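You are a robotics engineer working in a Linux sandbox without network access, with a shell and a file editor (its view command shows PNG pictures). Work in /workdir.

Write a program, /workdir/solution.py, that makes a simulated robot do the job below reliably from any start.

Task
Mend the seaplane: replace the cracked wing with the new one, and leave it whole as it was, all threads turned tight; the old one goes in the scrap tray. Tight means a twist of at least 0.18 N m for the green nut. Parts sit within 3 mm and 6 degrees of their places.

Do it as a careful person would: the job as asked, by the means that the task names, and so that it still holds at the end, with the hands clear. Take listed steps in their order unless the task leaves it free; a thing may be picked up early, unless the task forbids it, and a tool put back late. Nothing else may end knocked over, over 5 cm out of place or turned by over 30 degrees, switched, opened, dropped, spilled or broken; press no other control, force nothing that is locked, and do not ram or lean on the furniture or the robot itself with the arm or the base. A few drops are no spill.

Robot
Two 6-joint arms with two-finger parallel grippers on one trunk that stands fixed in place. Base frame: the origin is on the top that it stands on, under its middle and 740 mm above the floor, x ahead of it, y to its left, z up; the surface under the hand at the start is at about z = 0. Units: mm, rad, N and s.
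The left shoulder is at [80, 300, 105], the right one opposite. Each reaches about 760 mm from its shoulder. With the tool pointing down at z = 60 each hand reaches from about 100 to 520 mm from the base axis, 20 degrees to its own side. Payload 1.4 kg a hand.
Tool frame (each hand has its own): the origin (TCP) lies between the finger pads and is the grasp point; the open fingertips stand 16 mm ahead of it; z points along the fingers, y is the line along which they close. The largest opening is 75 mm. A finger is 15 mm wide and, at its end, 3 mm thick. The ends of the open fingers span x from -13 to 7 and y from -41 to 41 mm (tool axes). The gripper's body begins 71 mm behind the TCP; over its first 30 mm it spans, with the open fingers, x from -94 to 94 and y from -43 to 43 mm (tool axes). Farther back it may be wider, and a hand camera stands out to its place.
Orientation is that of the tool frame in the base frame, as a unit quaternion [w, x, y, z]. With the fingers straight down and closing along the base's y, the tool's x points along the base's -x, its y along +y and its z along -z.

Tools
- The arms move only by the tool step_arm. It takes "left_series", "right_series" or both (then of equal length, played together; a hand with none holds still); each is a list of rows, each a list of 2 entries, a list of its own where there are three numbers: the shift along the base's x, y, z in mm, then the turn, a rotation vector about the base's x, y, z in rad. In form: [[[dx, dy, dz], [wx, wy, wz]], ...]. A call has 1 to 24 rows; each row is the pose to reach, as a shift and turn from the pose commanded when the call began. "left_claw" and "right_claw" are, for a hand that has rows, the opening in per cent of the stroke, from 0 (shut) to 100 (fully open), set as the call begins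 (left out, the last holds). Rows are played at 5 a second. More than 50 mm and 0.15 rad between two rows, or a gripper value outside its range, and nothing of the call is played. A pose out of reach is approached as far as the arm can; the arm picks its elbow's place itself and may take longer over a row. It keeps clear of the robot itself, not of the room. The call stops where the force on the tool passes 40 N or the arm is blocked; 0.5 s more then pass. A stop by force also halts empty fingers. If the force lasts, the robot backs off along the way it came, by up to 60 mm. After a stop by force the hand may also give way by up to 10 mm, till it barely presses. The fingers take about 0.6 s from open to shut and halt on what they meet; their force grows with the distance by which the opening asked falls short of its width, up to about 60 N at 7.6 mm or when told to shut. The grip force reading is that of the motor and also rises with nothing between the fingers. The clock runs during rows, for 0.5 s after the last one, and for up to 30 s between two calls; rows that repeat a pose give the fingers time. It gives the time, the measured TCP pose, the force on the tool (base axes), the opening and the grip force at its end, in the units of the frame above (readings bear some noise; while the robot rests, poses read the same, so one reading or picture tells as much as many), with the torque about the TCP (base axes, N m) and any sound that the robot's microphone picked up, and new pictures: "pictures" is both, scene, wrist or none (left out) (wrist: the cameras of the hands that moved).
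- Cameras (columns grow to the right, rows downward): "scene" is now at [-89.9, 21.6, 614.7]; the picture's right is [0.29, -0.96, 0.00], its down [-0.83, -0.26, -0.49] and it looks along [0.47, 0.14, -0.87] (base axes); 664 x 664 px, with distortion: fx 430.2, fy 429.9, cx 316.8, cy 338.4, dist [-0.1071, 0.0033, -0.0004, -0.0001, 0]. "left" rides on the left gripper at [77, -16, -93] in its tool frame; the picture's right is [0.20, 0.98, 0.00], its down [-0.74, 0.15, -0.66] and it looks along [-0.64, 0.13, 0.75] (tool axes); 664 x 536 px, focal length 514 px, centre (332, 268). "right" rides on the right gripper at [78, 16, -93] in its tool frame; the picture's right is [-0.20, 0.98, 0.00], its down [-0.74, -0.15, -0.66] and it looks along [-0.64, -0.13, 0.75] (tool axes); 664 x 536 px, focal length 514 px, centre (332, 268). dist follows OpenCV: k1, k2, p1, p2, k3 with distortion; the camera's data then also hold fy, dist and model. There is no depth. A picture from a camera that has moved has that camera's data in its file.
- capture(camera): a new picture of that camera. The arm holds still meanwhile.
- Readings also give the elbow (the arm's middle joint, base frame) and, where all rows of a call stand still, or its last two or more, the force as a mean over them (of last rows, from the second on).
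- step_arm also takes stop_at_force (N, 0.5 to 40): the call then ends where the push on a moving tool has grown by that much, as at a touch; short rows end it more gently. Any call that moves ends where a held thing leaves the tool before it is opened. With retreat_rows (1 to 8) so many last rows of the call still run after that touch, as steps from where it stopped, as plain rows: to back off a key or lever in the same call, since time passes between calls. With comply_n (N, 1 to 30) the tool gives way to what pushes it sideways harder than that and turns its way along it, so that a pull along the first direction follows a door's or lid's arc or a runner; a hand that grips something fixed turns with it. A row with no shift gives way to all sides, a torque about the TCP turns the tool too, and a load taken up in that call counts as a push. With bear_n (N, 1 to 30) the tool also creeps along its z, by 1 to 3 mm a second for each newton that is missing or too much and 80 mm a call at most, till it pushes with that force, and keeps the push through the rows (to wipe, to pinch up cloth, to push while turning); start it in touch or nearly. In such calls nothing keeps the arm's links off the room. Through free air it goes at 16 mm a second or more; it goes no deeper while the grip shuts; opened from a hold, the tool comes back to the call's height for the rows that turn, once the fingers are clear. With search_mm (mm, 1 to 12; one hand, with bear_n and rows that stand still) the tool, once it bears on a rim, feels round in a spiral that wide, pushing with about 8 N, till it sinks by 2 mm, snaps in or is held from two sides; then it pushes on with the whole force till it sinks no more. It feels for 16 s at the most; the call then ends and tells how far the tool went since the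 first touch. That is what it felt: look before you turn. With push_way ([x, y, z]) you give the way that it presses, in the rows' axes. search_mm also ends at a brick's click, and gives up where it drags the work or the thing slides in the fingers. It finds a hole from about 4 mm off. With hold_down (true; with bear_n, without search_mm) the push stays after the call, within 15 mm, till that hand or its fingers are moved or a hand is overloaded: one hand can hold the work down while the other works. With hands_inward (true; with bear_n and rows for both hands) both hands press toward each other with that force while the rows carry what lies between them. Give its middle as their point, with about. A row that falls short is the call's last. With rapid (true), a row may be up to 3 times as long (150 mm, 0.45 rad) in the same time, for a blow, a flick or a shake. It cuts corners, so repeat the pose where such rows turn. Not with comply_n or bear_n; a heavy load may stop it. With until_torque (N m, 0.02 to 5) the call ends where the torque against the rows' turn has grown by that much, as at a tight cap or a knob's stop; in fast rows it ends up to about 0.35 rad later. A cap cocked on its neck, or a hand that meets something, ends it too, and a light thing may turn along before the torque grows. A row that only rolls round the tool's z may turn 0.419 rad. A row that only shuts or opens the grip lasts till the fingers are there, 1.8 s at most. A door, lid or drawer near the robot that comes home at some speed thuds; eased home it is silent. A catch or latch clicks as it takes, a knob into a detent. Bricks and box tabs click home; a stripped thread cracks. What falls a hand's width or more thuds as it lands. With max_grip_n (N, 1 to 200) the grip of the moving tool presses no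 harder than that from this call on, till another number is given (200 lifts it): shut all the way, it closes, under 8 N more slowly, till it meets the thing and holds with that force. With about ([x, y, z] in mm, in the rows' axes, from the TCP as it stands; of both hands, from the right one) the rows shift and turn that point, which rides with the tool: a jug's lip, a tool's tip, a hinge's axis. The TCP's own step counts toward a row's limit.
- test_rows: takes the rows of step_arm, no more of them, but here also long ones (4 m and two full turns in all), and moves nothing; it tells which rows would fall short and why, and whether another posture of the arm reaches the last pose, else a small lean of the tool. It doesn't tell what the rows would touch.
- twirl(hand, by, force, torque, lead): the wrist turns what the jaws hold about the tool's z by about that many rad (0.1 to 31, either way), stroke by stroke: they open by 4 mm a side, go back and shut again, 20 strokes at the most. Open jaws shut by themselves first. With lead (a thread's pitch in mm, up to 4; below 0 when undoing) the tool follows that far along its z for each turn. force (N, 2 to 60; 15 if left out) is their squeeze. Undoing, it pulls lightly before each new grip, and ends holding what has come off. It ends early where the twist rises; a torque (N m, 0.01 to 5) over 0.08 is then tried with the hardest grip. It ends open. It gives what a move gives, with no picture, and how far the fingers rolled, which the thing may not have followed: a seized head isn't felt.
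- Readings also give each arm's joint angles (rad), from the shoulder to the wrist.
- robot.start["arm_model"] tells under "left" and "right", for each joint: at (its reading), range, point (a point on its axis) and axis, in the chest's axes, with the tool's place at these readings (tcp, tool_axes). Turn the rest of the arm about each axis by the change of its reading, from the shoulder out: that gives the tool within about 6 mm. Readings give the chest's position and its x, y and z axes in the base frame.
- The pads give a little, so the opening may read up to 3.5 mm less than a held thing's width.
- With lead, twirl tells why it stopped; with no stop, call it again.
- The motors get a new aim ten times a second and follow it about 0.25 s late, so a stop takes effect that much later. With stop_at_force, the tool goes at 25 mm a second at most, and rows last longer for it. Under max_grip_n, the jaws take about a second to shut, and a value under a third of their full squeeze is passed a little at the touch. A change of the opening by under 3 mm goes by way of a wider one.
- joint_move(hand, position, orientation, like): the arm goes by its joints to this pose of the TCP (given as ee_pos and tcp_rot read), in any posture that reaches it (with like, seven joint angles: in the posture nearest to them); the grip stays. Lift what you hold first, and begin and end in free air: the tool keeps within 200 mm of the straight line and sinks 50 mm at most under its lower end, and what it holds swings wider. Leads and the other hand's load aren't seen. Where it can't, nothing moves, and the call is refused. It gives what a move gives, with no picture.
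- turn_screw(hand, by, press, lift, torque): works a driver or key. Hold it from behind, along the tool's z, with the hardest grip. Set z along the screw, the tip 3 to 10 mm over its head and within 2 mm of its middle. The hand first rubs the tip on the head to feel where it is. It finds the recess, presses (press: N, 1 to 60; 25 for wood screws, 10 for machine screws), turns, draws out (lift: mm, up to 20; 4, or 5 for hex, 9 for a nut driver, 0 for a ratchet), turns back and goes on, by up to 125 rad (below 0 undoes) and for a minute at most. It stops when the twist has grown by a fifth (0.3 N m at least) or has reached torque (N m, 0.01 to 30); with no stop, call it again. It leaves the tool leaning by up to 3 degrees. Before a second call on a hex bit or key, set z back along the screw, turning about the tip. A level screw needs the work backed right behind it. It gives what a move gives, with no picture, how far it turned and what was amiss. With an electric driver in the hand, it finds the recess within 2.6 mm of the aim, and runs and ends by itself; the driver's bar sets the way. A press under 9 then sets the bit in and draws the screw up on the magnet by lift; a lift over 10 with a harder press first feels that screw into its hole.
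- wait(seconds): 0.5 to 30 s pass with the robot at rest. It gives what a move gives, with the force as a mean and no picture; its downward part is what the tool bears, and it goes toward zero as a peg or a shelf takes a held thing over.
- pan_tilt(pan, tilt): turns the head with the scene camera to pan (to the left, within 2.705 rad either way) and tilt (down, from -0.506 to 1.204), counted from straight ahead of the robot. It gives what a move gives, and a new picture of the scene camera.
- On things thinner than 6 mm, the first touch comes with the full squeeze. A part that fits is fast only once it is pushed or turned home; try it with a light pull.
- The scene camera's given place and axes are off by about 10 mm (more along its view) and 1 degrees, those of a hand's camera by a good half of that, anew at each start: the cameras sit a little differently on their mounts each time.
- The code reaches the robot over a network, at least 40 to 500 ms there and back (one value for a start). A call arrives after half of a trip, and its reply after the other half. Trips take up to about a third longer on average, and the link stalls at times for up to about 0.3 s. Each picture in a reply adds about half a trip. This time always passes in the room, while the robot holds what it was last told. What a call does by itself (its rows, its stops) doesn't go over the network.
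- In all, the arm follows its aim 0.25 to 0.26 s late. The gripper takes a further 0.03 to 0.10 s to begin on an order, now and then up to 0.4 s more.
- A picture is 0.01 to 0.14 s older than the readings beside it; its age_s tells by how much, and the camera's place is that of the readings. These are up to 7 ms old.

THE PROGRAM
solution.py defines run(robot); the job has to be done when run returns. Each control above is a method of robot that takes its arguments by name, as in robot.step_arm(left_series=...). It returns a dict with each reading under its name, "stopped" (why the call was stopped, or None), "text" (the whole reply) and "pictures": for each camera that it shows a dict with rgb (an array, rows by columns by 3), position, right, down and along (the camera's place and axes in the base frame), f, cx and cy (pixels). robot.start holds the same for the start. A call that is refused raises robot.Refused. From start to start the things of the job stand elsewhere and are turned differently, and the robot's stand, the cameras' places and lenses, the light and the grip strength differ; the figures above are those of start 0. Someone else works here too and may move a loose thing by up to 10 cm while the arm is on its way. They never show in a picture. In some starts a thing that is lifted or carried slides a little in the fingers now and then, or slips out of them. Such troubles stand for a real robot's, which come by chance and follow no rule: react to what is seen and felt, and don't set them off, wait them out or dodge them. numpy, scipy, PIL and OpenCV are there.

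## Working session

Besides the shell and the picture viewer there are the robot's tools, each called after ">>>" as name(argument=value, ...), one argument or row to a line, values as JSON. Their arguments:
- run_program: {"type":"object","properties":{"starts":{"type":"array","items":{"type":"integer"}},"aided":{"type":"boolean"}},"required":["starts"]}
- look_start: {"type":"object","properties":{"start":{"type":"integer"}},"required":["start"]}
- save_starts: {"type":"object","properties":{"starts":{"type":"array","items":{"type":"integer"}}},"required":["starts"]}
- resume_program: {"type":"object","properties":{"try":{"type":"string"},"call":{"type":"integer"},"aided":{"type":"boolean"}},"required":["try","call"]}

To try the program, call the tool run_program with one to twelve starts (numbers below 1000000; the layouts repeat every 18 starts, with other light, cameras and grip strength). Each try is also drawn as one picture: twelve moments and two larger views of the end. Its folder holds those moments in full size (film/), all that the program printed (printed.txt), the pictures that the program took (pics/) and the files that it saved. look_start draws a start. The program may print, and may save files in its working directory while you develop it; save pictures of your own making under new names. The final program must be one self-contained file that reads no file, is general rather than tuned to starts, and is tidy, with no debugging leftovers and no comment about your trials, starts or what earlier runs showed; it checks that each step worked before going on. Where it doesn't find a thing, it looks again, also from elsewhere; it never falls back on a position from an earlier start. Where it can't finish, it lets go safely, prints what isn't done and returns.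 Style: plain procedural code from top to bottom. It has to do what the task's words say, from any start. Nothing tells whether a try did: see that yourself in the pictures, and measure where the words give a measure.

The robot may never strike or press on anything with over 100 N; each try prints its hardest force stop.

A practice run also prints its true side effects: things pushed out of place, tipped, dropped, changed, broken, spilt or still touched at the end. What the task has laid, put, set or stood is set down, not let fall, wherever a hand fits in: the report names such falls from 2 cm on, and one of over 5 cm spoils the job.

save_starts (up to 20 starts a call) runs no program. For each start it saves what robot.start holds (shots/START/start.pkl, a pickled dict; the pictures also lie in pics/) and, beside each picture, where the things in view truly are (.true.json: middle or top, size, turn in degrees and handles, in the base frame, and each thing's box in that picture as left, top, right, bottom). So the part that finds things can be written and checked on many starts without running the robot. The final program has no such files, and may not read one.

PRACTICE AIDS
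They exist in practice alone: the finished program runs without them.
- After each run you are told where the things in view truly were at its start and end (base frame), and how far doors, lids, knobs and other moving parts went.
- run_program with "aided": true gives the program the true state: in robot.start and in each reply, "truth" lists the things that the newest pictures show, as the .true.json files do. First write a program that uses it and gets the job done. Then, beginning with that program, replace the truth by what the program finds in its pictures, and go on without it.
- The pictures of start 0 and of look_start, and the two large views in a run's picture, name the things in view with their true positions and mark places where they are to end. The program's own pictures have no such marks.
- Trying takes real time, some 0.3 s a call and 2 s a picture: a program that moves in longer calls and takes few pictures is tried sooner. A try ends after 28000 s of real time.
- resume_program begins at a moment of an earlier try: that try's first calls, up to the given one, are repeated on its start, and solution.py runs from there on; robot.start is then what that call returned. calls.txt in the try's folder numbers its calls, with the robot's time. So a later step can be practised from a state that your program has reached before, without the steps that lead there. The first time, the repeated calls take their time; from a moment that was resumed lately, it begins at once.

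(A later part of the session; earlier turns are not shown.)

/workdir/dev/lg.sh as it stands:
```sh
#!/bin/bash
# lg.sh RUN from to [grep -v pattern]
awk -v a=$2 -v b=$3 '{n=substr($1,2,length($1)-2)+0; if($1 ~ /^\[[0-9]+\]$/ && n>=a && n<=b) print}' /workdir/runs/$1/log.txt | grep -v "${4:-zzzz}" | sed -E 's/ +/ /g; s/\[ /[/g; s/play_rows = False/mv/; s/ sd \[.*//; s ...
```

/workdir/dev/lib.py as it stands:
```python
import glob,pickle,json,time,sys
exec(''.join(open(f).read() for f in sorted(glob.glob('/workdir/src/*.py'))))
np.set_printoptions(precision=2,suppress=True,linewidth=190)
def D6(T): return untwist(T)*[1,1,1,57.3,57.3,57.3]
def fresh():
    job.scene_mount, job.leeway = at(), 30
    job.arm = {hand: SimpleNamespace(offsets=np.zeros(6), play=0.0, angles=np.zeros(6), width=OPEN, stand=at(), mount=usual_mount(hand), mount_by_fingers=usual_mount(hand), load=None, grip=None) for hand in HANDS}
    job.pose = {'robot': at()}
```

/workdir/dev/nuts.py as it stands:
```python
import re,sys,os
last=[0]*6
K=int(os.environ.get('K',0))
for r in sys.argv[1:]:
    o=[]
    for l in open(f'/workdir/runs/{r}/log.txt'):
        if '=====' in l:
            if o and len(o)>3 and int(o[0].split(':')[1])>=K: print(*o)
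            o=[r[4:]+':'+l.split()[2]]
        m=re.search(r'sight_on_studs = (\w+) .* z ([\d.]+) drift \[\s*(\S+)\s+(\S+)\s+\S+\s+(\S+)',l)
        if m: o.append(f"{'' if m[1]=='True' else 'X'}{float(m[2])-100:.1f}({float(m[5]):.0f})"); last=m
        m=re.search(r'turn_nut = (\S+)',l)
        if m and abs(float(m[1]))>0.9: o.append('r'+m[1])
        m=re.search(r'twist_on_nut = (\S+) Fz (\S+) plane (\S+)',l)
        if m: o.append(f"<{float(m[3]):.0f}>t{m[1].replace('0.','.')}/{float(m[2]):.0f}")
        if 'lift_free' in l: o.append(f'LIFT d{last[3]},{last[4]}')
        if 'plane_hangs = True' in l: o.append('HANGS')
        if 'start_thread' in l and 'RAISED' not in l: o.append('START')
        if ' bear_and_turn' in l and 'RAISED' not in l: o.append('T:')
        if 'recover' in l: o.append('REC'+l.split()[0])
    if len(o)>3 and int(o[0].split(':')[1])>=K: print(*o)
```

>>> run_program(
  starts=[4,5,6,9,10,11,13,14],
  aided=true,
)

```text
start 4: the program ran to its end; ended at 768 s after 383 calls; force stops 0; side effects: none; picture: runs/023_start4/film.png
truly, at the start (base frame, mm): seaplane body middle [233.0, -64.0, 70.0], turned -126.0 degrees; new wing middle [189.0, 152.0, 19.0], turned 7.0 degrees; cabin block middle [206.0, -45.0, 100.0], turned -126.0 degrees; yellow wing middle [206.0, -45.0, 123.0], turned -126.0 degrees; green nut middle [226.0, -18.0, 136.0], turned -126.0 degrees; green nut middle [187.0, -71.0, 136.0], turned -126.0 degrees; cracked wing middle [206.0, -45.0, 77.0], turned -126.0 degrees; scrap top [305.0, -320.0, 4.0], turned -90.0 degrees; scrap tray middle [305.0, -320.0, 14.0], turned -90.0 degrees; wing rest middle [189.0, 152.0, 7.0], turned -83.0 degrees; seaplane leaflet middle [606.0, -68.0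, 133.0], turned -89.0 degrees
truly, at the end (base frame, mm): seaplane body middle [230.0, -61.0, 70.0], turned -115.0 degrees; new wing middle [199.0, -47.0, 77.0], turned -115.0 degrees; cabin block middle [199.0, -47.0, 100.0], turned -115.0 degrees; yellow wing middle [330.0, -444.0, 5.0], turned 179.0 degrees; green nut middle [356.0, -205.0, 8.0], turned 149.0 degrees; green nut middle [436.0, -145.0, 8.0], turned -152.0 degrees; cracked wing middle [314.0, -316.0, 9.0], turned 179.0 degrees; scrap top [305.0, -320.0, 4.0], turned -90.0 degrees; scrap tray middle [305.0, -320.0, 14.0], turned -90.0 degrees; wing rest middle [189.0, 152.0, 7.0], turned -83.0 degrees
EXC <run_path>.Stuck: the yellow wing is out of reach

start 5: the program ran to its end; ended at 1312 s after 566 calls; force stops 0; side effects: none; picture: runs/023_start5/film.png
truly, at the start (base frame, mm): seaplane body middle [333.0, -14.0, 70.0], turned -112.0 degrees; new wing middle [229.0, 175.0, 19.0], turned 2.0 degrees; cabin block middle [302.0, -1.0, 100.0], turned -112.0 degrees; yellow wing middle [302.0, -1.0, 123.0], turned -112.0 degrees; green nut middle [315.0, 29.0, 136.0], turned -112.0 degrees; green nut middle [290.0, -32.0, 136.0], turned -112.0 degrees; cracked wing middle [302.0, -1.0, 77.0], turned -112.0 degrees; scrap top [355.0, -270.0, 4.0], turned -90.0 degrees; scrap tray middle [355.0, -270.0, 14.0], turned -90.0 degrees; wing rest middle [229.0, 175.0, 7.0], turned -88.0 degrees; seaplane leaflet middle [625.0, 29.0, 133.0], turned -88.0 degrees
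truly, at the end (base frame, mm): seaplane body middle [331.0, -17.0, 70.0], turned -99.0 degrees; new wing middle [386.0, 242.0, 5.0], turned -59.0 degrees; cabin block middle [430.0, -397.0, 18.0], turned -180.0 degrees; green nut middle [266.0, 280.0, 8.0], turned -119.0 degrees; green nut middle [250.0, -379.0, 8.0], turned -120.0 degrees; cracked wing middle [362.0, -271.0, 9.0], turned 178.0 degrees; scrap top [355.0, -270.0, 4.0], turned -90.0 degrees; scrap tray middle [355.0, -270.0, 14.0], turned -90.0 degrees; wing rest middle [229.0, 175.0, 7.0], turned -88.0 degrees
EXC <run_path>.Stuck: the work on the new wing did not succeed

start 6: the program ran to its end; ended at 1602 s after 687 calls; force stops 0; side effects: none; picture: runs/023_start6/film.png
truly, at the start (base frame, mm): seaplane body middle [251.0, 22.0, 70.0], turned -93.0 degrees; new wing middle [248.0, 197.0, 19.0], turned -21.0 degrees; cabin block middle [217.0, 24.0, 100.0], turned -93.0 degrees; yellow wing middle [217.0, 24.0, 123.0], turned -93.0 degrees; green nut middle [219.0, 57.0, 136.0], turned -93.0 degrees; green nut middle [215.0, -9.0, 136.0], turned -93.0 degrees; cracked wing middle [217.0, 24.0, 77.0], turned -93.0 degrees; scrap top [355.0, -270.0, 4.0], turned -90.0 degrees; scrap tray middle [355.0, -270.0, 14.0], turned -90.0 degrees; wing rest middle [248.0, 197.0, 7.0], turned -111.0 degrees; seaplane leaflet middle [642.0, -26.0, 133.0], turned -89.0 degrees
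truly, at the end (base frame, mm): seaplane body middle [244.0, 22.0, 70.0], turned -99.0 degrees; new wing middle [211.0, 27.0, 77.0], turned -100.0 degrees; cabin block middle [211.0, 27.0, 100.0], turned -100.0 degrees; yellow wing middle [211.0, 27.0, 123.0], turned -100.0 degrees; green nut middle [217.0, 59.0, 136.0], turned 47.0 degrees; green nut middle [206.0, -6.0, 136.0], turned -19.0 degrees; cracked wing middle [358.0, -268.0, 9.0], turned 179.0 degrees; scrap top [355.0, -270.0, 4.0], turned -90.0 degrees; scrap tray middle [355.0, -270.0, 14.0], turned -90.0 degrees; wing rest middle [248.0, 197.0, 7.0], turned -111.0 degrees

start 9: the program ran to its end; ended at 1381 s after 730 calls; force stops 0; side effects: none; picture: runs/023_start9/film.png
truly, at the start (base frame, mm): seaplane body middle [285.0, 0.0, 70.0], turned -76.0 degrees; new wing middle [325.0, 165.0, 19.0], turned 8.0 degrees; cabin block middle [253.0, -8.0, 100.0], turned -76.0 degrees; yellow wing middle [253.0, -8.0, 123.0], turned -76.0 degrees; green nut middle [245.0, 24.0, 136.0], turned -76.0 degrees; green nut middle [261.0, -40.0, 136.0], turned -76.0 degrees; cracked wing middle [253.0, -8.0, 77.0], turned -76.0 degrees; scrap top [355.0, -270.0, 4.0], turned -90.0 degrees; scrap tray middle [355.0, -270.0, 14.0], turned -90.0 degrees; wing rest middle [325.0, 165.0, 7.0], turned -82.0 degrees; seaplane leaflet middle [637.0, -55.0, 133.0], turned -90.0 degrees
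truly, at the end (base frame, mm): seaplane body middle [284.0, -1.0, 70.0], turned -87.0 degrees; new wing middle [251.0, -3.0, 77.0], turned -88.0 degrees; cabin block middle [251.0, -2.0, 100.0], turned -87.0 degrees; yellow wing middle [251.0, -3.0, 123.0], turned -86.0 degrees; green nut middle [249.0, 30.0, 136.0], turned 15.0 degrees; green nut middle [253.0, -36.0, 136.0], turned -39.0 degrees; cracked wing middle [362.0, -261.0, 9.0], turned 0.0 degrees; scrap top [355.0, -264.0, 4.0], turned -90.0 degrees; scrap tray middle [355.0, -264.0, 14.0], turned -90.0 degrees; wing rest middle [325.0, 165.0, 7.0], turned -82.0 degrees

start 10: the program ran to its end; ended at 1478 s after 656 calls; force stops 0; side effects: none; picture: runs/023_start10/film.png
truly, at the start (base frame, mm): seaplane body middle [210.0, 30.0, 70.0], turned -93.0 degrees; new wing middle [326.0, 206.0, 19.0], turned -18.0 degrees; cabin block middle [177.0, 32.0, 100.0], turned -93.0 degrees; yellow wing middle [177.0, 32.0, 123.0], turned -93.0 degrees; green nut middle [179.0, 65.0, 136.0], turned -93.0 degrees; green nut middle [175.0, -1.0, 136.0], turned -93.0 degrees; cracked wing middle [177.0, 32.0, 77.0], turned -93.0 degrees; scrap top [355.0, -270.0, 4.0], turned -90.0 degrees; scrap tray middle [355.0, -270.0, 14.0], turned -90.0 degrees; wing rest middle [326.0, 206.0, 7.0], turned -108.0 degrees; seaplane leaflet middle [604.0, 52.0, 133.0], turned -95.0 degrees
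truly, at the end (base frame, mm): seaplane body middle [205.0, 21.0, 70.0], turned -104.0 degrees; new wing middle [172.0, 29.0, 77.0], turned -104.0 degrees; cabin block middle [172.0, 29.0, 100.0], turned -104.0 degrees; yellow wing middle [172.0, 29.0, 123.0], turned -103.0 degrees; green nut middle [180.0, 61.0, 136.0], turned -28.0 degrees; green nut middle [165.0, -3.0, 136.0], turned -68.0 degrees; cracked wing middle [362.0, -272.0, 9.0], turned 180.0 degrees; scrap top [355.0, -277.0, 4.0], turned -90.0 degrees; scrap tray middle [355.0, -277.0, 14.0], turned -90.0 degrees; wing rest middle [326.0, 206.0, 7.0], turned -108.0 degrees

start 11: the program ran to its end; ended at 1356 s after 629 calls; force stops 0; side effects: none; picture: runs/023_start11/film.png
truly, at the start (base frame, mm): seaplane body middle [197.0, 64.0, 70.0], turned -93.0 degrees; new wing middle [376.0, 278.0, 19.0], turned -7.0 degrees; cabin block middle [164.0, 66.0, 100.0], turned -93.0 degrees; yellow wing middle [164.0, 66.0, 123.0], turned -93.0 degrees; green nut middle [166.0, 99.0, 136.0], turned -93.0 degrees; green nut middle [162.0, 33.0, 136.0], turned -93.0 degrees; cracked wing middle [164.0, 66.0, 77.0], turned -93.0 degrees; scrap top [355.0, -170.0, 4.0], turned -90.0 degrees; wing rest middle [376.0, 278.0, 7.0], turned -97.0 degrees; scrap tray middle [355.0, -170.0, 14.0], turned -90.0 degrees; seaplane leaflet middle [637.0, 100.0, 133.0], turned -92.0 degrees
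truly, at the end (base frame, mm): seaplane body middle [203.0, 50.0, 70.0], turned -116.0 degrees; new wing middle [173.0, 64.0, 77.0], turned -116.0 degrees; cabin block middle [173.0, 64.0, 100.0], turned -116.0 degrees; yellow wing middle [173.0, 64.0, 123.0], turned -116.0 degrees; green nut middle [187.0, 94.0, 136.0], turned -39.0 degrees; green nut middle [159.0, 34.0, 136.0], turned -6.0 degrees; cracked wing middle [359.0, -171.0, 9.0], turned -179.0 degrees; scrap top [355.0, -170.0, 4.0], turned -90.0 degrees; wing rest middle [376.0, 278.0, 7.0], turned -97.0 degrees; scrap tray middle [355.0, -170.0, 14.0], turned -90.0 degrees

start 13: the program ran to its end; ended at 1438 s after 756 calls; force stops 0; side effects: none; picture: runs/023_start13/film.png
truly, at the start (base frame, mm): seaplane body middle [334.0, 79.0, 70.0], turned -95.0 degrees; new wing middle [271.0, 227.0, 19.0], turned 5.0 degrees; cabin block middle [301.0, 82.0, 100.0], turned -95.0 degrees; yellow wing middle [301.0, 82.0, 123.0], turned -95.0 degrees; green nut middle [304.0, 115.0, 136.0], turned -95.0 degrees; green nut middle [298.0, 50.0, 136.0], turned -95.0 degrees; cracked wing middle [301.0, 82.0, 77.0], turned -95.0 degrees; scrap top [355.0, -170.0, 4.0], turned -90.0 degrees; scrap tray middle [355.0, -170.0, 14.0], turned -90.0 degrees; wing rest middle [271.0, 227.0, 7.0], turned -85.0 degrees; seaplane leaflet middle [614.0, 165.0, 133.0], turned -98.0 degrees
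truly, at the end (base frame, mm): seaplane body middle [332.0, 74.0, 70.0], turned -108.0 degrees; new wing middle [300.0, 83.0, 77.0], turned -108.0 degrees; cabin block middle [300.0, 83.0, 100.0], turned -108.0 degrees; yellow wing middle [300.0, 84.0, 123.0], turned -107.0 degrees; green nut middle [310.0, 115.0, 136.0], turned -146.0 degrees; green nut middle [290.0, 52.0, 136.0], turned -53.0 degrees; cracked wing middle [357.0, -166.0, 9.0], turned 179.0 degrees; scrap top [355.0, -170.0, 4.0], turned -90.0 degrees; wing rest middle [271.0, 227.0, 7.0], turned -85.0 degrees; scrap tray middle [355.0, -170.0, 14.0], turned -90.0 degrees

start 14: the program ran to its end; ended at 1614 s after 696 calls; force stops 0; side effects: none; picture: runs/023_start14/film.png
truly, at the start (base frame, mm): seaplane body middle [295.0, 88.0, 70.0], turned -55.0 degrees; new wing middle [300.0, 299.0, 19.0], turned -9.0 degrees; cabin block middle [267.0, 69.0, 100.0], turned -55.0 degrees; yellow wing middle [267.0, 69.0, 123.0], turned -55.0 degrees; green nut middle [248.0, 96.0, 136.0], turned -55.0 degrees; green nut middle [286.0, 42.0, 136.0], turned -55.0 degrees; cracked wing middle [267.0, 69.0, 77.0], turned -55.0 degrees; scrap top [355.0, -170.0, 4.0], turned -90.0 degrees; wing rest middle [300.0, 299.0, 7.0], turned -99.0 degrees; scrap tray middle [355.0, -170.0, 14.0], turned -90.0 degrees; seaplane leaflet middle [651.0, 123.0, 133.0], turned -89.0 degrees
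truly, at the end (base frame, mm): seaplane body middle [298.0, 79.0, 70.0], turned -68.0 degrees; new wing middle [267.0, 66.0, 77.0], turned -69.0 degrees; cabin block middle [267.0, 66.0, 100.0], turned -69.0 degrees; yellow wing middle [267.0, 66.0, 123.0], turned -67.0 degrees; green nut middle [255.0, 97.0, 136.0], turned -12.0 degrees; green nut middle [279.0, 36.0, 136.0], turned -6.0 degrees; cracked wing middle [358.0, -169.0, 9.0], turned 1.0 degrees; scrap top [355.0, -170.0, 4.0], turned -90.0 degrees; wing rest middle [300.0, 299.0, 7.0], turned -99.0 degrees; scrap tray middle [355.0, -170.0, 14.0], turned -90.0 degrees
```

```bash
cd /workdir; grep "=====" runs/023_start4/log.txt; W=170 dev/lg.sh 023_start4 350 383 "fit#\| mv \|play_rows" | cut -c1-170 | head -60
```

```text
[0] ===== 0 survey sim 0.0 real 0
[24] ===== 1 take_apart first nut sim 83.0 real 148
[146] ===== 2 take_apart second nut sim 320.1 real 463
[259] ===== 3 take_apart yellow wing sim 537.6 real 735
[274] ===== 4 take_apart cabin sim 570.3 real 769
[294] ===== 5 scrap cracked wing sim 613.0 real 799
[317] ===== 6 gather sim 655.6 real 831
[317] ===== 7 put_on new wing sim 655.6 real 831
[341] ===== 8 put_on cabin sim 695.4 real 865
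[373] ===== 9 put_on yellow wing sim 743.9 real 909
[351] slide_on right [0. 0. 100. -0. 0.]
[351] line_up right [0. 0. 100. -0. 0.] 6
[353] TRUTH {'cabin bloc': [(197, -49, 166, -115, 0)]}
[353] check_grip = True 
[356] TRUTH {'cabin bloc': [(200, -48, 164, -115, 0)]}
[356] check_grip = True 
[359] TRUTH {'cabin bloc': [(198, -46, 164, -115, 0)]}
[359] check_grip = True 
[360] lower right [192.8 -44.1 100. -113.6 0. ] (61.50,59.00,56.00,52.00,45.00,32.00,19.00,6.00)
[373] TRUTH {'cabin bloc': [(199, -47, 100, -115, 0)]}
[373] sight_on_studs = True AT [-0.1 -0.7 100. 0. 0. ] z 100.00 drift [5.6 -4.4 0. 11.7 0. ]
[373] ===== 9 put_on yellow wing sim 743.9 real 909
[373] take_for yellow wing . 
[373] take yellow wing . 
[373] grasp yellow wing . 
[373] choose_grip = None 
[373] take yellow wing . 
[373] grasp yellow wing . 
[373] choose_grip = None 
[373] take_for RAISED Stuck('the yellow wing is out of reach')
[373] recover yellow wing
[375] refind_plane yellow wing
[377] find_furniture = True 
[377] locate yellow wing ([328.1 -444. 0.8 179.8 0.5])
[379] sight_part = True 
[379] take_for yellow wing . 
[379] take yellow wing . 
[379] grasp yellow wing . 
[379] choose_grip = None 
[379] take yellow wing . 
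[379] grasp yellow wing . 
[379] choose_grip = None 
[379] take_for RAISED Stuck('the yellow wing is out of reach')
[379] Traceback (most recent call last):
[383] END real 931 cpu 54 sim 767.9
```

```bash
cd /workdir && grep "=====" runs/023_start5/log.txt | tail -3; W=170 dev/lg.sh 023_start5 295 400 "fit#\|play_rows\|TRUTH" | cut -c1-120 | head -90
```

```text
[339] ===== 5 scrap cracked wing sim 825.2 real 911
[363] ===== 6 gather sim 879.7 real 950
[363] ===== 7 put_on new wing sim 879.7 real 950
[296] check_grip = True 
[296] lower right [250. -380. 8. -120. 0.] (30,18,6,-2)
[303] sight_part = True 
[303] look_at = 1.84 
[303] ===== 3 take_apart yellow wing sim 741.5 real 840
[303] take_for yellow wing . 
[303] take yellow wing . 
[303] grasp yellow wing . 
[303] choose_grip = (right,[4.9 -0. 14.4 -0. 18. ]) 
[304] look_at = 2.36 
[305] look_at = 0.64 
[307] close_on = True r [299. -17.1 137.5 -99.1 18.2] F[-0.6 -0.1 -0.5] Mz -0.04 w47.1
[307] lift_free right yellow wing 31.00
[310] put_aside right
[311] choose_spot = [230. -460. 5. 180. 0.] 
[311] lay_down right [230. -460. 5. 180. 0.] [0. 0. 0. 0. 0.]
[313] check_grip = True 
[313] lower right [230. -460. 5. 180. 0.] (30,18,6,-2)
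[320] sight_part = True 
[320] look_at = 1.72 
[320] ===== 4 take_apart cabin sim 781.1 real 875
[320] take_for cabin . 
[320] take cabin . 
[320] grasp cabin . 
[320] choose_grip = (right,[4.9 -0. 14.4 -0. 18. ]) 
[322] look_at = 0.81 
[323] look_at = 0.51 
[325] close_on = True r [299.5 -17.3 114.4 -98.8 17.9] F[0.3 1. -0.1] Mz 0.04 w41.2
[325] lift_free right cabin 67.00
[330] put_aside right
[331] choose_spot = [430. -400. 18. 180. 0.] 
[331] lay_down right [430. -400. 18. 180. 0.] [0. 0. 0. 0. 0.]
[332] check_grip = True 
[332] lower right [430. -400. 18. 180. 0.] (30,18,6,-2)
[339] sight_part = True 
[339] look_at = 2.03 
[339] ===== 5 scrap cracked wing sim 825.2 real 911
[341] find_furniture = True 
[341] take_for cracked wing . 
[341] take cracked wing . 
[341] grasp cracked wing . 
[341] choose_grip = (right,[4.9 -0. 14.4 -0. 18. ]) 
[343] look_at = 0.58 
[344] look_at = 0.76 
[348] close_on = True r [298.4 -18.5 91.8 -99. 17.9] F[1.3 0.5 1.3] Mz 0.01 w47.0
[348] lift_free right cracked wing 77.00
[353] lay_down right [360. -272.5 9. 178. 0. ]
[354] check_grip = True 
[354] lower right [360. -272.5 9. 178. 0. ] (30,18,6,-2)
[361] sight_part = True 
[361] look_at = 2.48 
[363] find_furniture = True 
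[363] ===== 6 gather sim 879.7 real 950
[363] ===== 7 put_on new wing sim 879.7 real 950
[363] take_for new wing . 
[363] take new wing . 
[363] grasp new wing . 
[363] choose_grip = (left,[-6.5 0. 14.4 180. 24. ]) 
[364] sight_part = True 
[364] look_at = 1.73 
[365] sight_part = True 
[365] look_at = 0.89 
[367] close_on = True l [222.9 174.6 31.6 -178.7 24.2] F[-0.8 0.4 1.3] Mz -0.01 w47.0
[367] lift_free left new wing 45.00
[369] slide_on left [-0. 0. 77. 0. 0.]
[369] line_up left [-0. 0. 77. 0. 0.] 6
[371] check_grip = True 
[371] line_up left [-0. 0. 77. 0. 0.] 6
[372] check_grip = True 
[372] line_up left [-0. 0. 77. 0. 0.] 6
[373] check_grip = True 
[373] line_up left [-0. 0. 77. 0. 0.] 6
[374] check_grip = True 
[374] line_up left [-0. 0. 77. 0. 0.] 6
[375] check_grip = True 
[375] line_up left [-0. 0. 77. 0. 0.] 6
[376] check_grip = True 
[376] put_aside left
[377] choose_spot = [390. 240. 5. -60. 0.] 
[377] lay_down left [390. 240. 5. -60. 0.] [0. 0. 0. 0. 0.]
[378] check_grip = True 
[378] lower left [390. 240. 5. -60. 0.] (30,18,6,-2)
[385] sight_part = True 
[385] look_at = 2.51 
[385] take_for new wing . 
[385] take new wing . 
[385] grasp new wing . 
[385] choose_grip = (left,[-6.5 0. 14.4 180. 24. ]) 
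[386] sight_part = True 
[386] look_at = 1.68 
```

```bash
cd /workdir && W=170 dev/lg.sh 023_start5 369 373 "TRUTH" | cut -c1-170; W=170 dev/lg.sh 023_start4 259 275 "TRUTH\|fit#" | cut -c1-170;  W=170 dev/lg.sh 023_start4 377 379 "TRUTH" | cut -c1-170 | head -20; cat dev/map.py | head -30; K=1 python3 dev/nuts.py 023_start5 | cut -c1-900
```

```text
[369] mv n5 l [221.2 174.3 75.3 -179.1 24. ] F[-0.7 0.1 -2.7] Mz 0.01 w47.0 err[-1.7 0.7 -1.3 0.5] spare 35
[369] slide_on left [-0. 0. 77. 0. 0.]
[369] line_up left [-0. 0. 77. 0. 0.] 6
[371] mv n27 l [297.8 -5.3 162.6 81.2 23.9] F[-0.8 0.7 -0.8] Mz 0.00 w47.0 err[-2.1 0.7 -3.3 0.7] spare 15
[371] fit#157 n1 r28 117=0.80 d [0.1 -0.3 0.1 0. -0.1 0.3]
[371] check_grip = True 
[371] fit#158 n1 r30 25=0.83 d [0.3 -0.1 -0.1 -0. -0. -0. ]
[371] line_up left [-0. 0. 77. 0. 0.] 6
[372] mv n2 l [300.8 -4.7 165.3 80.9 24. ] F[-0.5 0.8 -1.2] Mz 0.03 w47.0 err[0.6 1.4 -0.4 0.1] spare 15
[372] fit#159 n1 r28 115=0.78 d [-0. -0. -0. 0. -0. -0.]
[372] check_grip = True 
[372] fit#160 n1 r29 27=0.84 d [0.6 0.3 -0.1 -0. 0. -0.2]
[372] line_up left [-0. 0. 77. 0. 0.] 6
[373] mv n2 l [302.9 -7.1 167.3 81. 24.3] F[-3.1 1.7 -1.9] Mz 0.01 w47.0 err[2.7 -1. 1.6 0.5] spare 15
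[373] fit#161 n1 r28 112=0.77 d [0. 0. -0. -0. 0. 0.]
[373] check_grip = True 
[373] fit#162 n1 r29 27=0.84 d [0.3 0.5 -0.1 -0. 0. -0. ]
[373] line_up left [-0. 0. 77. 0. 0.] 6
[259] mv n1 r [428.9 -142.7 55. -60.5 3.9] F[-0.7 0.1 -0.2] Mz 0.00 w52.0 err[0.3 0.3 -0. 0.1] spare 21
[259] sight_part = True 
[259] look_at = 1.99 
[259] ===== 3 take_apart yellow wing sim 537.6 real 735
[259] take_for yellow wing . 
[259] take yellow wing . 
[259] grasp yellow wing . 
[259] choose_grip = (right,[1.7 -0. 14. -0. 6. ]) 
[260] mv n21 r [192.1 -47. 168.4 -113.5 5.9] F[0.8 -0.2 0.7] Mz -0.03 w65.2 err[-0. -1. -0.1 0.3] spare 8
[260] look_at = 1.03 
[261] mv n3 r [191.3 -45.4 149. -113.5 5.6] F[0.8 2. 0.3] Mz 0.04 w65.2 err[-0.8 -0.2 -0.5 0.4] spare 12
[261] look_at = 0.30 
[262] mv n4 r [192. -44.6 137. -113.6 6. ] F[1.5 2. 1.6] Mz -0.03 w65.2 err[-0.1 0.3 0. 0.1] spare 15
[263] mv n3 r [192.3 -45.3 136.2 -113.5 6.1] F[0.4 0.3 -0.7] Mz -0.03 w47.4 err[0.3 -0.8 -0.8 0.3] spare 15
[263] close_on = True r [192.3 -45.3 136.2 -113.5 6.1] F[0.4 0.3 -0.7] Mz -0.03 w47.4
[263] lift_free right yellow wing 31.00
[264] mv n3 r [192.1 -45.3 144.7 -113.5 6.2] F[-0.3 -0.5 -1.5] Mz -0.01 w47.4 err[0.2 -0.1 -0.5 0.2] spare 13
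[265] mv n3 r [192.1 -45.2 154.9 -113.5 6.3] F[-0.8 -1.6 -1.1] Mz 0.02 w47.4 err[0.2 0. -1.3 0.2] spare 11
[266] mv n3 r [192.1 -45.7 166.2 -113.4 6.5] F[-0.4 -0.3 -1.5] Mz 0.01 w47.4 err[0.2 -0.5 -1. 0.4] spare 8
[266] put_aside right
[267] choose_spot = [330. -440. 5. 180. 0.] 
[267] lay_down right [330. -440. 5. 180. 0.] [0. 0. 0. 0. 0.]
[268] play_rows RAISED Lost('yellow wing')
[268] lay_down RAISED Lost('yellow wing')
[268] put_aside RAISED Lost('yellow wing')
[268] recover yellow wing
[269] mv n3 r [326.9 -442. 63.9 180. 6.6] F[-0.6 0.6 0.3] Mz 0.00 w64.2 err[-0. -0.2 -0. 0.1] spare 31
[270] mv n4 r [326.9 -441.9 102.7 179.8 6.2] F[-1. 0.2 -1.7] Mz 0.01 w64.2 err[0. 0. -1.2 0.4] spare 22
[270] refind_plane yellow wing
[271] mv n7 r [290.3 -455. 187.8 144.3 24.5] F[2. -1.5 1.4] Mz 0.02 w64.2 err[2. 1.8 0.2 0.3] spare 23
[272] find_furniture = True 
[272] locate yellow wing ([329.1 -441.8 50.7 179.9 0.4])
[274] mv n4 r [278.8 -415.5 186.2 152.2 12. ] F[0.1 -0.6 0.8] Mz 0.01 w74.3 err[-1.1 -0.4 0.9 0.2] spare 10
[274] sight_part = True 
[274] ===== 4 take_apart cabin sim 570.3 real 769
[274] take_for cabin . 
[274] take cabin . 
[274] grasp cabin . 
[274] choose_grip = (right,[3.3 -0. 14.3 -0. 12. ]) 
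[275] mv n21 r [191.5 -45.8 167.9 -113.6 12. ] F[-0.6 -1.7 -1.4] Mz 0.04 w59.5 err[-0.2 1.4 -0.9 0.1] spare 14
[275] look_at = 1.16 
[377] fit#174 n3 r18 486=0.80 d [0.5 -0.2 0.2 0. -0. 0. ]
[377] find_furniture = True 
[377] locate yellow wing ([328.1 -444. 0.8 179.8 0.5])
[379] mv n4 r [280.4 -418.1 184.3 151.7 11.9] F[-1.3 -0.4 -1.3] Mz 0.00 w74.3 err[-0.1 0.2 1.1 0.2] spare 11
[379] fit#175 n1 r88 110=0.88 d [-2.1 1.6 -3.3 -0.6 0.9 0.3]
[379] fit#176 n1 r22 110=0.88 d [-2.1 1.6 -3.3 -0.6 0.9 0.3]
[379] fit#177 n1 r22 110=0.88 d [-2.9 2.3 -5.3 -1.2 1.7 0.7]
[379] fit#178 n1 r22 88=0.71 d [-1.5 0.9 -4. 0.6 -0.1 -0.1]
[379] fit#179 n1 r22 110=0.88 d [0.9 -1.2 -9.2 1.7 -1.6 0.4]
[379] fit#180 n1 r22 70=0.49 d [14.2 -0.2 -5.7 0.8 -0.2 -0.4]
[379] fit#181 n1 r22 67=0.48 d [8.1 1.7 1.4 11.4 0.3 -0.4]
[379] fit#182 n1 r22 70=0.48 d [-9. -0.5 -6.8 0.8 0.1 -0.4]
[379] fit#183 n1 r22 72=0.48 d [-4.7 -1.5 -9.9 0.5 1.2 -0.6]
[379] fit#184 n1 r22 39=0.27 d [-10.1 -1.2 0.8 -0.2 0.2 1.8]
[379] fit#185 n1 r22 109=0.87 d [10.1 12.8 -31.2 -1.3 11.4 6.6]
[379] fit#186 n1 r22 25=0.16 d [1.6 0.4 -3.1 -1.2 -0.1 0.1]
[379] fit#187 n1 r22 59=0.34 d [-6.9 5.4 -16. -14.3 -2.6 0.5]
[379] fit#188 n1 r22 25=0.16 d [6.9 -0.3 -3.2 1.8 0.2 -5.4]
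[379] fit#189 n1 r22 69=0.41 d [6.7 -6.5 -20.2 9.4 -4.8 -1.9]
[379] fit#190 n1 r22 39=0.27 d [5.3 2.9 0.1 -0.1 -0.1 -4.1]
exec(open('/workdir/dev/lib.py').read())
def load_job(path):
    d,_=pickle.load(open('/workdir/runs/'+path,'rb')); vars(job).update(d)
def draw_map(extra=()):
    im=cv2.cvtColor(np.clip(job.room*4+60*(job.room>0),0,200).astype(np.uint8),cv2.COLOR_GRAY2BGR)
    def box(shape,T,col):
        for x0,x1,y0,y1,_,_ in shape['boxes']:
            p=apply(T,[[x0,y0,0],[x1,y0,0],[x1,y1,0],[x0,y1,0]])[:,:2]
            cv2.polylines(im,[((p-[AREA[0],AREA[2]])/CELL).astype(np.int32)],True,col,1)
    for n,T in job.pose.items(): box(SHAPES[n],T,(0,255,0) if n in NUTS else (0,255,255) if n=='yellow wing' else (255,128,0) if n=='cabin' else (0,0,255))
    for n,T in extra: box(SHAPES[n],T,(255,0,255))
    return np.ascontiguousarray(im.transpose(1,0,2)[::-1,::-1])
start5:1 36.1(-0) 36.1(-0) 36.7(2) 37.3(2) 38.0(2) 38.6(2) 39.3(3) 39.9(3) 40.6(4) 41.2(4) 41.9(4) 42.5(5) 43.2(5) 43.9(6) 44.5(6) 45.2(7) 45.9(7) 46.6(7) LIFT d7.8,-4.2 47.2(7) LIFT d7.6,-4.3
start5:2 36.0(7) 36.0(7) 36.9(8) 37.8(8) 38.4(9) 39.1(10) 39.7(10) 40.3(11) 41.0(11) 41.7(11) 42.3(12) 42.9(12) 43.6(12) 44.3(12) 45.0(13) 45.7(12) 46.3(12) LIFT d10.7,1.5 46.9(13) LIFT d10.8,2.5 47.6(13) LIFT d11.2,1.8
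start5:7 LIFT d11.2,1.8 LIFT d11.2,1.8 LIFT d11.2,1.8 LIFT d11.2,1.8 LIFT d11.2,1.8 LIFT d11.2,1.8 LIFT d11.2,1.8 LIFT d11.2,1.8 LIFT d11.2,1.8
```

```bash
cd /workdir && ls src dev runs 2>/dev/null | head -120 && wc -l src/*.py && cat src/10_head.py src/20_shapes.py
```

```text
dev:
addrun.py
ba.py
base0.py
bench.py
cal.pkl
calls.py
data.py
e0.py
e1.py
ed.py
fl.py
hook.py
kin.py
kin0.py
kin1.py
kin2.py
lg.sh
lib.py
map.py
mont.py
mounts.pkl
nuts.py
par.json
replay.py
shapes.py
sight.pkl
src_017
src_018
src_020
t1.py
t10.py
t11.py
t12.py
t13.py
t14.py
t15.py
t16.py
t17.py
t18.py
t2.py
t20.py
t21.py
t22.py
t23.py
t24.py
t3.py
t4.py
t5.py
t6.py
t7.py
t7lib.py
t8.py
t9.py
t_kp.py
t_nut.py
t_stud.py
vis.py

runs:
002_start0
003_start1
004_start0
004_start1
004_start17
004_start8
007_start0
007_start15
008_start0
008_start15
009_start0
010_start0
011_start0
012_start0
013_start0
014_start0
015_start0
015_start1
015_start15
015_start7
016_start0
016_start15
017_start0
017_start1
017_start15
017_start16
017_start3
017_start7
018_start0
018_start1
018_start12
018_start15
018_start16
018_start7
019_start0
019_start12
019_start15
019_start16
020_start0
020_start1
020_start12
020_start15
020_start16
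020_start17
020_start2
020_start3
021_start17
022_start17
023_start10
023_start11
023_start13
023_start14
023_start4
023_start5
023_start6
023_start9

src:
10_head.py
20_shapes.py
  118 src/10_head.py
  149 src/20_shapes.py
  221 src/30_vision.py
  324 src/40_arm.py
  418 src/50_see.py
  438 src/60_carry.py
  258 src/70_nuts.py
   81 src/80_run.py
 2007 total
"""Mend the seaplane: take it apart, swap the cracked wing for the new one, build it up again.

All lengths are in mm. A pose is a 4 x 4 matrix. The plane's frame lies on the table under the
middle of the wings: x along the wings, y toward the tail, z up.
"""
from contextlib import suppress
from itertools import product
from types import SimpleNamespace

import cv2
import numpy as np
from numpy.linalg import inv
from scipy.optimize import least_squares
from scipy.spatial import ConvexHull
from scipy.spatial.transform import Rotation

HANDS = ('left', 'right')
SIDE = {'left': 1.0, 'right': -1.0}
DEG = np.pi / 180

job = SimpleNamespace()


class Stuck(Exception):
    """A step that could not be done."""


class Lost(Exception):
    """A part is not where it was thought to be."""

    def __str__(self):
        return f'the {self.args[0]} was lost'


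# ---------------------------------------------------------------- poses

def rx(a):
    return np.array([[1, 0, 0], [0, np.cos(a), -np.sin(a)], [0, np.sin(a), np.cos(a)]])


def ry(a):
    return np.array([[np.cos(a), 0, np.sin(a)], [0, 1, 0], [-np.sin(a), 0, np.cos(a)]])


def rz(a):
    return np.array([[np.cos(a), -np.sin(a), 0], [np.sin(a), np.cos(a), 0], [0, 0, 1]])


def frame(R=np.eye(3), p=(0, 0, 0)):
    T = np.eye(4)
    T[:3, :3], T[:3, 3] = R, p
    return T


def at(x=0.0, y=0.0, z=0.0, yaw=0.0):
    return frame(rz(yaw), (x, y, z))


def up(T, height):
    return at(z=height) @ T


def apply(T, points):
    return np.asarray(points, float) @ T[:3, :3].T + T[:3, 3]


def turn(vector):
    return cv2.Rodrigues(np.array(vector, float))[0]


def turn_of(R):
    return Rotation.from_matrix(R).as_rotvec()


def twist(v):
    return frame(turn(v[3:]), v[:3])


def untwist(T):
    return np.r_[T[:3, 3], turn_of(T[:3, :3])]


def blend(A, B, t):
    """The pose at the fraction t of the straight way from A to B."""
    R = turn(t * turn_of(B[:3, :3] @ A[:3, :3].T)) @ A[:3, :3]
    return frame(R, A[:3, 3] + t * (B[:3, 3] - A[:3, 3]))


def gap(A, B):
    """Distance and angle between two poses."""
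    v = untwist(inv(A) @ B)
    return np.linalg.norm(v[:3]), np.linalg.norm(v[3:])


def yaw_of(T):
    return np.arctan2(T[1, 0], T[0, 0])


def tilt_of(T):
    return np.arccos(min(1.0, abs(T[2, 2])))


def level(T, z):
    return at(T[0, 3], T[1, 3], z, yaw_of(T))


def wrap(angle, period=2 * np.pi):
    return (angle + period / 2) % period - period / 2


def unit(v):
    return v / np.maximum(np.linalg.norm(v, axis=-1, keepdims=True), 1e-9)


def ramp(x, zero, one):
    return np.clip((x - zero) / (one - zero), 0, 1)


# ---------------------------------------------------------------- shapes of the things

RED, YELLOW, GREEN, BLUE, WOOD, WHITE, DARK, GREY, FACE, OTHER = range(10)
STUD_X, STUD_TOP = 33.0, 140.0
SEATED, FREE = 136.0, 148.0  # heights of a nut's middle, turned home and at the top of its stud


def ring(radius, corners, x=0.0, y=0.0, start=0.0):
    a = start + np.arange(corners) * 2 * np.pi / corners
    return np.c_[x + radius * np.cos(a), y + radius * np.sin(a)]


def rounded(length, width, radius, y=0.0):
    return np.array([[sx * (length / 2 - radius) + radius * np.cos(a),
                      y + sy * (width / 2 - radius) + radius * np.sin(a)]
                     for k, (sx, sy) in enumerate([(1, 1), (-1, 1), (-1, -1), (1, -1)])
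                     for a in (k + np.linspace(0, 1, 5)) * np.pi / 2])


def rectangle(x0, x1, y0, y1):
    return np.array([[x0, y0], [x1, y0], [x1, y1], [x0, y1]], float)


def prism(outline, z0, z1):
    return [[x, y, z] for z in (z0, z1) for x, y in outline]


def slab(profile, x0, x1):
    return [[x, y, z] for x in (x0, x1) for y, z in profile]


def edge_rows(a, b, step, first, second, outward):
    count = max(1, round(np.linalg.norm(b - a) / step))
    return [np.r_[a + (b - a) * (k + 0.5) / count, unit(b - a), first, second, outward] for k in range(count)]


def solid(corners, paint, bevel=0.0, step=4.0):
    """A convex piece, grown by its bevel, with points along its edges."""
    corners = np.array(corners, float)
    hull = ConvexHull(corners)
    normals, rows = hull.equations[:, :3], []
    for a, (triangle, neighbours) in enumerate(zip(hull.simplices, hull.neighbors)):
        for k, b in enumerate(neighbours):
            if b > a and normals[a] @ normals[b] < 0.9999:
                rows += edge_rows(*corners[np.delete(triangle, k)], step,
                                  normals[a], normals[b], normals[a] + normals[b])
    rows = np.array(rows)
    if bevel > 1:
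        normals = np.vstack([normals, unit(rows[:, 12:15])])
    normals = np.unique(normals.round(4), axis=0)
    planes = np.c_[normals, -(corners @ normals.T).max(0) - bevel]
    return dict(rows=rows, planes=planes, paint=paint, bevel=bevel)


def mark(points, paint, normal, outward=None):
    """A line on a face where its paint ends; without `outward`, a closed loop round a spot."""
    points, normal, rows = np.array(points, float), np.array(normal, float), []
    for k in range(len(points) if outward is None else len(points) - 1):
        a, b = points[k], points[(k + 1) % len(points)]
        rows += edge_rows(a, b, 4.0, normal, -normal,
                          unit(points.mean(0) - (a + b) / 2) if outward is None else outward)
    return dict(rows=np.array(rows), planes=None, paint=paint, bevel=0.0)


def model(pieces, tops=(), boxes=()):
    """Pieces serve the edge fit, tops (paint, height, outline) the search, boxes the planning."""
    r = np.vstack([np.c_[p['rows'], np.tile([p['paint'], p['bevel'], p['planes'] is None], (len(p['rows']), 1))]
                   for p in pieces])
    return dict(solids=[p for p in pieces if p['planes'] is not None], tops=tops, boxes=np.array(boxes, float),
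                points=r[:, 0:3], tangent=r[:, 3:6], first=r[:, 6:9], second=r[:, 9:12], outward=r[:, 12:15],
                paint=r[:, 15].astype(int), bevel=r[:, 16], flat=r[:, 17] > 0)


def hole_marks(z):
    return [mark(prism(ring(5.2, 12, x), z, z)[:12], FACE, (0, 0, 1)) for x in (-STUD_X, STUD_X)]


def wing_model(length, paint):
    pieces = [solid(prism(rounded(length - 1.4, 46.45, 19.2), -4.3, 4.3), paint, 0.7)] + hole_marks(5)
    for side in (-1, 1):
        for x, way in ((length / 2 - 40.5, 1), (length / 2 - 31.4, -1)):
            pieces.append(mark([[side * x, -22, 5], [side * x, 22, 5]], paint, (0, 0, 1), (side * way, 0, 0)))
    return model(pieces, [(paint, 4, rounded(length, 48, 20))], [(-length / 2, length / 2, -24, 24, -5, 5)])


def cabin_model():
    pieces = [solid(prism(rectangle(-45.1, 45.1, -18.85, 18.85), -15.85, 15.85), BLUE, 2.15, 3.0)] + hole_marks(18)
    pieces += [mark([[x, 21.25 * side, z] for x, z in ring(8.5, 12, middle)], BLUE, (0, side, 0))
               for middle in (-26, 0, 26) for side in (-1, 1)]
    return model(pieces, [(BLUE, 10, rectangle(-47, 47, -21, 21))], [(-47, 47, -21, 21, -18, 18)])


def nut_model():
    pieces = [solid(prism(ring(14.85, 6, start=30 * DEG), -7.45, 7.45), GREEN, 0.4, 2.5)]
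    return model(pieces, [(GREEN, 3, ring(15, 12))], [(-14, 14, -14, 14, -8, 8)])


def body_model():
    pieces = [solid(prism(rounded(102, 30.3, 8.3, 134), 73.3, 77.3), RED, 0.7),
              solid(slab([[-61.6, 37], [-61.6, 69], [145, 69], [145, 58.5], [39.5, 37]], -16.65, 16.65), WOOD, 3.2, 6.0),
              solid(slab([[117.2, 79], [134.2, 114], [145, 115.6], [150.4, 111.3], [149, 79]], -1.9, 1.9), YELLOW, 1.0),
              solid([[x, y, z] for y in (-72, -65) for x, z in ring(14.8, 12, 0, 53.2)], RED, 1.0),
              solid(prism(rectangle(-48, 48, -22, 22), 64, 72), WOOD)]
    tops = [(RED, 77, rounded(104, 32, 9, 134)), (WOOD, 70, rectangle(-20, 20, -65, 118))]
    for side in (-1, 1):
        pieces.append(solid(slab([[-67.85, 16.9], [94.25, 16.9], [73.9, 1.9], [-49.8, 1.9], [-67.85, 16.2]],
                                 side * 45.15, side * 67.05), BLUE, 1.9, 5.0))
        pieces.append(solid(prism(ring(3.6, 12, side * STUD_X), 70, STUD_TOP - 1.6), WHITE, 1.5, 3.0))
        tops.append((BLUE, 17, rectangle(side * 43, side * 69, -70, 96)))
    boxes = [(-69, 69, -70, 96, 0, 19), (-50, 50, -34, 70, 0, 50), (-20, 20, -65, 150, 30, 72),
             (-50, 50, -24, 24, 60, 72), (-52, 52, 118, 150, 70, 78), (-3, 3, 116, 152, 78, 118),
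             (-40, 40, -86, -65, 30, 76), (-37, -29, -4, 4, 72, STUD_TOP), (29, 37, -4, 4, 72, STUD_TOP)]
    return model(pieces, tops, boxes)


def finger_model(side):
    """One finger in the tool frame, its pad at y = 0."""
    cuts = [[[5.9, 0, 16], [5.89, 2.76, 16], [-4.76, 0, 15.9], [-3.76, 1.5, 15.9]],
            [[5.9, 0, -11], [5.89, 7.57, -11], [-14.9, 0, 5.54], [-13.9, 1.5, 5.54]],
            [[5.9, 2.35, -50], [5.89, 23.85, -50], [-65.5, 3.27, -50], [-64.5, 4.77, -50]]]
    cuts = np.array(cuts) * [1, side, 1]
    finger = model([solid(np.vstack(cuts[k:k + 2]), DARK, step=2.0) for k in (0, 1)])
    finger['first'][finger['points'][:, 2] < -44] = 0
    return finger


BODY, CABIN, NUT = body_model(), cabin_model(), nut_model()
RED_WING, YELLOW_WING = wing_model(270, RED), wing_model(240, YELLOW)
FINGERS = {side: finger_model(side) for side in (-1, 1)}
TRAY = dict(tops=[(GREY, 19, rounded(320, 110, 10))],
            boxes=np.array([(-160, 160, -55, -52, 0, 28), (-160, 160, 52, 55, 0, 28), (-160, 160, -55, 55, 0, 4),
                            (-160, -157, -55, 55, 0, 28), (157, 160, -55, 55, 0, 28)], float))
LEAFLET = dict(tops=[(OTHER, 0, rectangle(0, 30, -210, 210))],
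               boxes=np.array([(0.25 * z, 200, -210, 210, z, z + 30) for z in range(0, 265, 30)], float))
REST = dict(boxes=np.array([(-91, 91, -32, 32, 0, 14)], float))
POLE = dict(boxes=np.array([(-55, 55, -55, 55, 0, 40), (-35, 35, -35, 35, 0, 700),
                            (20, 100, 200, 400, 0, 10), (20, 100, -400, -200, 0, 10),
                            (15, 110, 255, 345, 0, 150), (15, 110, -345, -255, 0, 150)], float))
SHAPES = {'body': BODY, 'cracked wing': RED_WING, 'new wing': RED_WING, 'cabin': CABIN, 'yellow wing': YELLOW_WING,
          'first nut': NUT, 'second nut': NUT, 'tray': TRAY, 'leaflet': LEAFLET, 'rest': REST, 'robot': POLE}

NUTS = ('first nut', 'second nut')
THICKNESS = {'cracked wing': 48, 'new wing': 48, 'yellow wing': 48, 'cabin': 42, 'first nut': 27, 'second nut': 27}

# Each part's place in the plane's frame.
PLACES = {'body': at(), 'cracked wing': at(z=77), 'new wing': at(z=77), 'cabin': at(z=100), 'yellow wing': at(z=123),
          'first nut': at(-STUD_X, 0, 136), 'second nut': at(STUD_X, 0, 136)}
```

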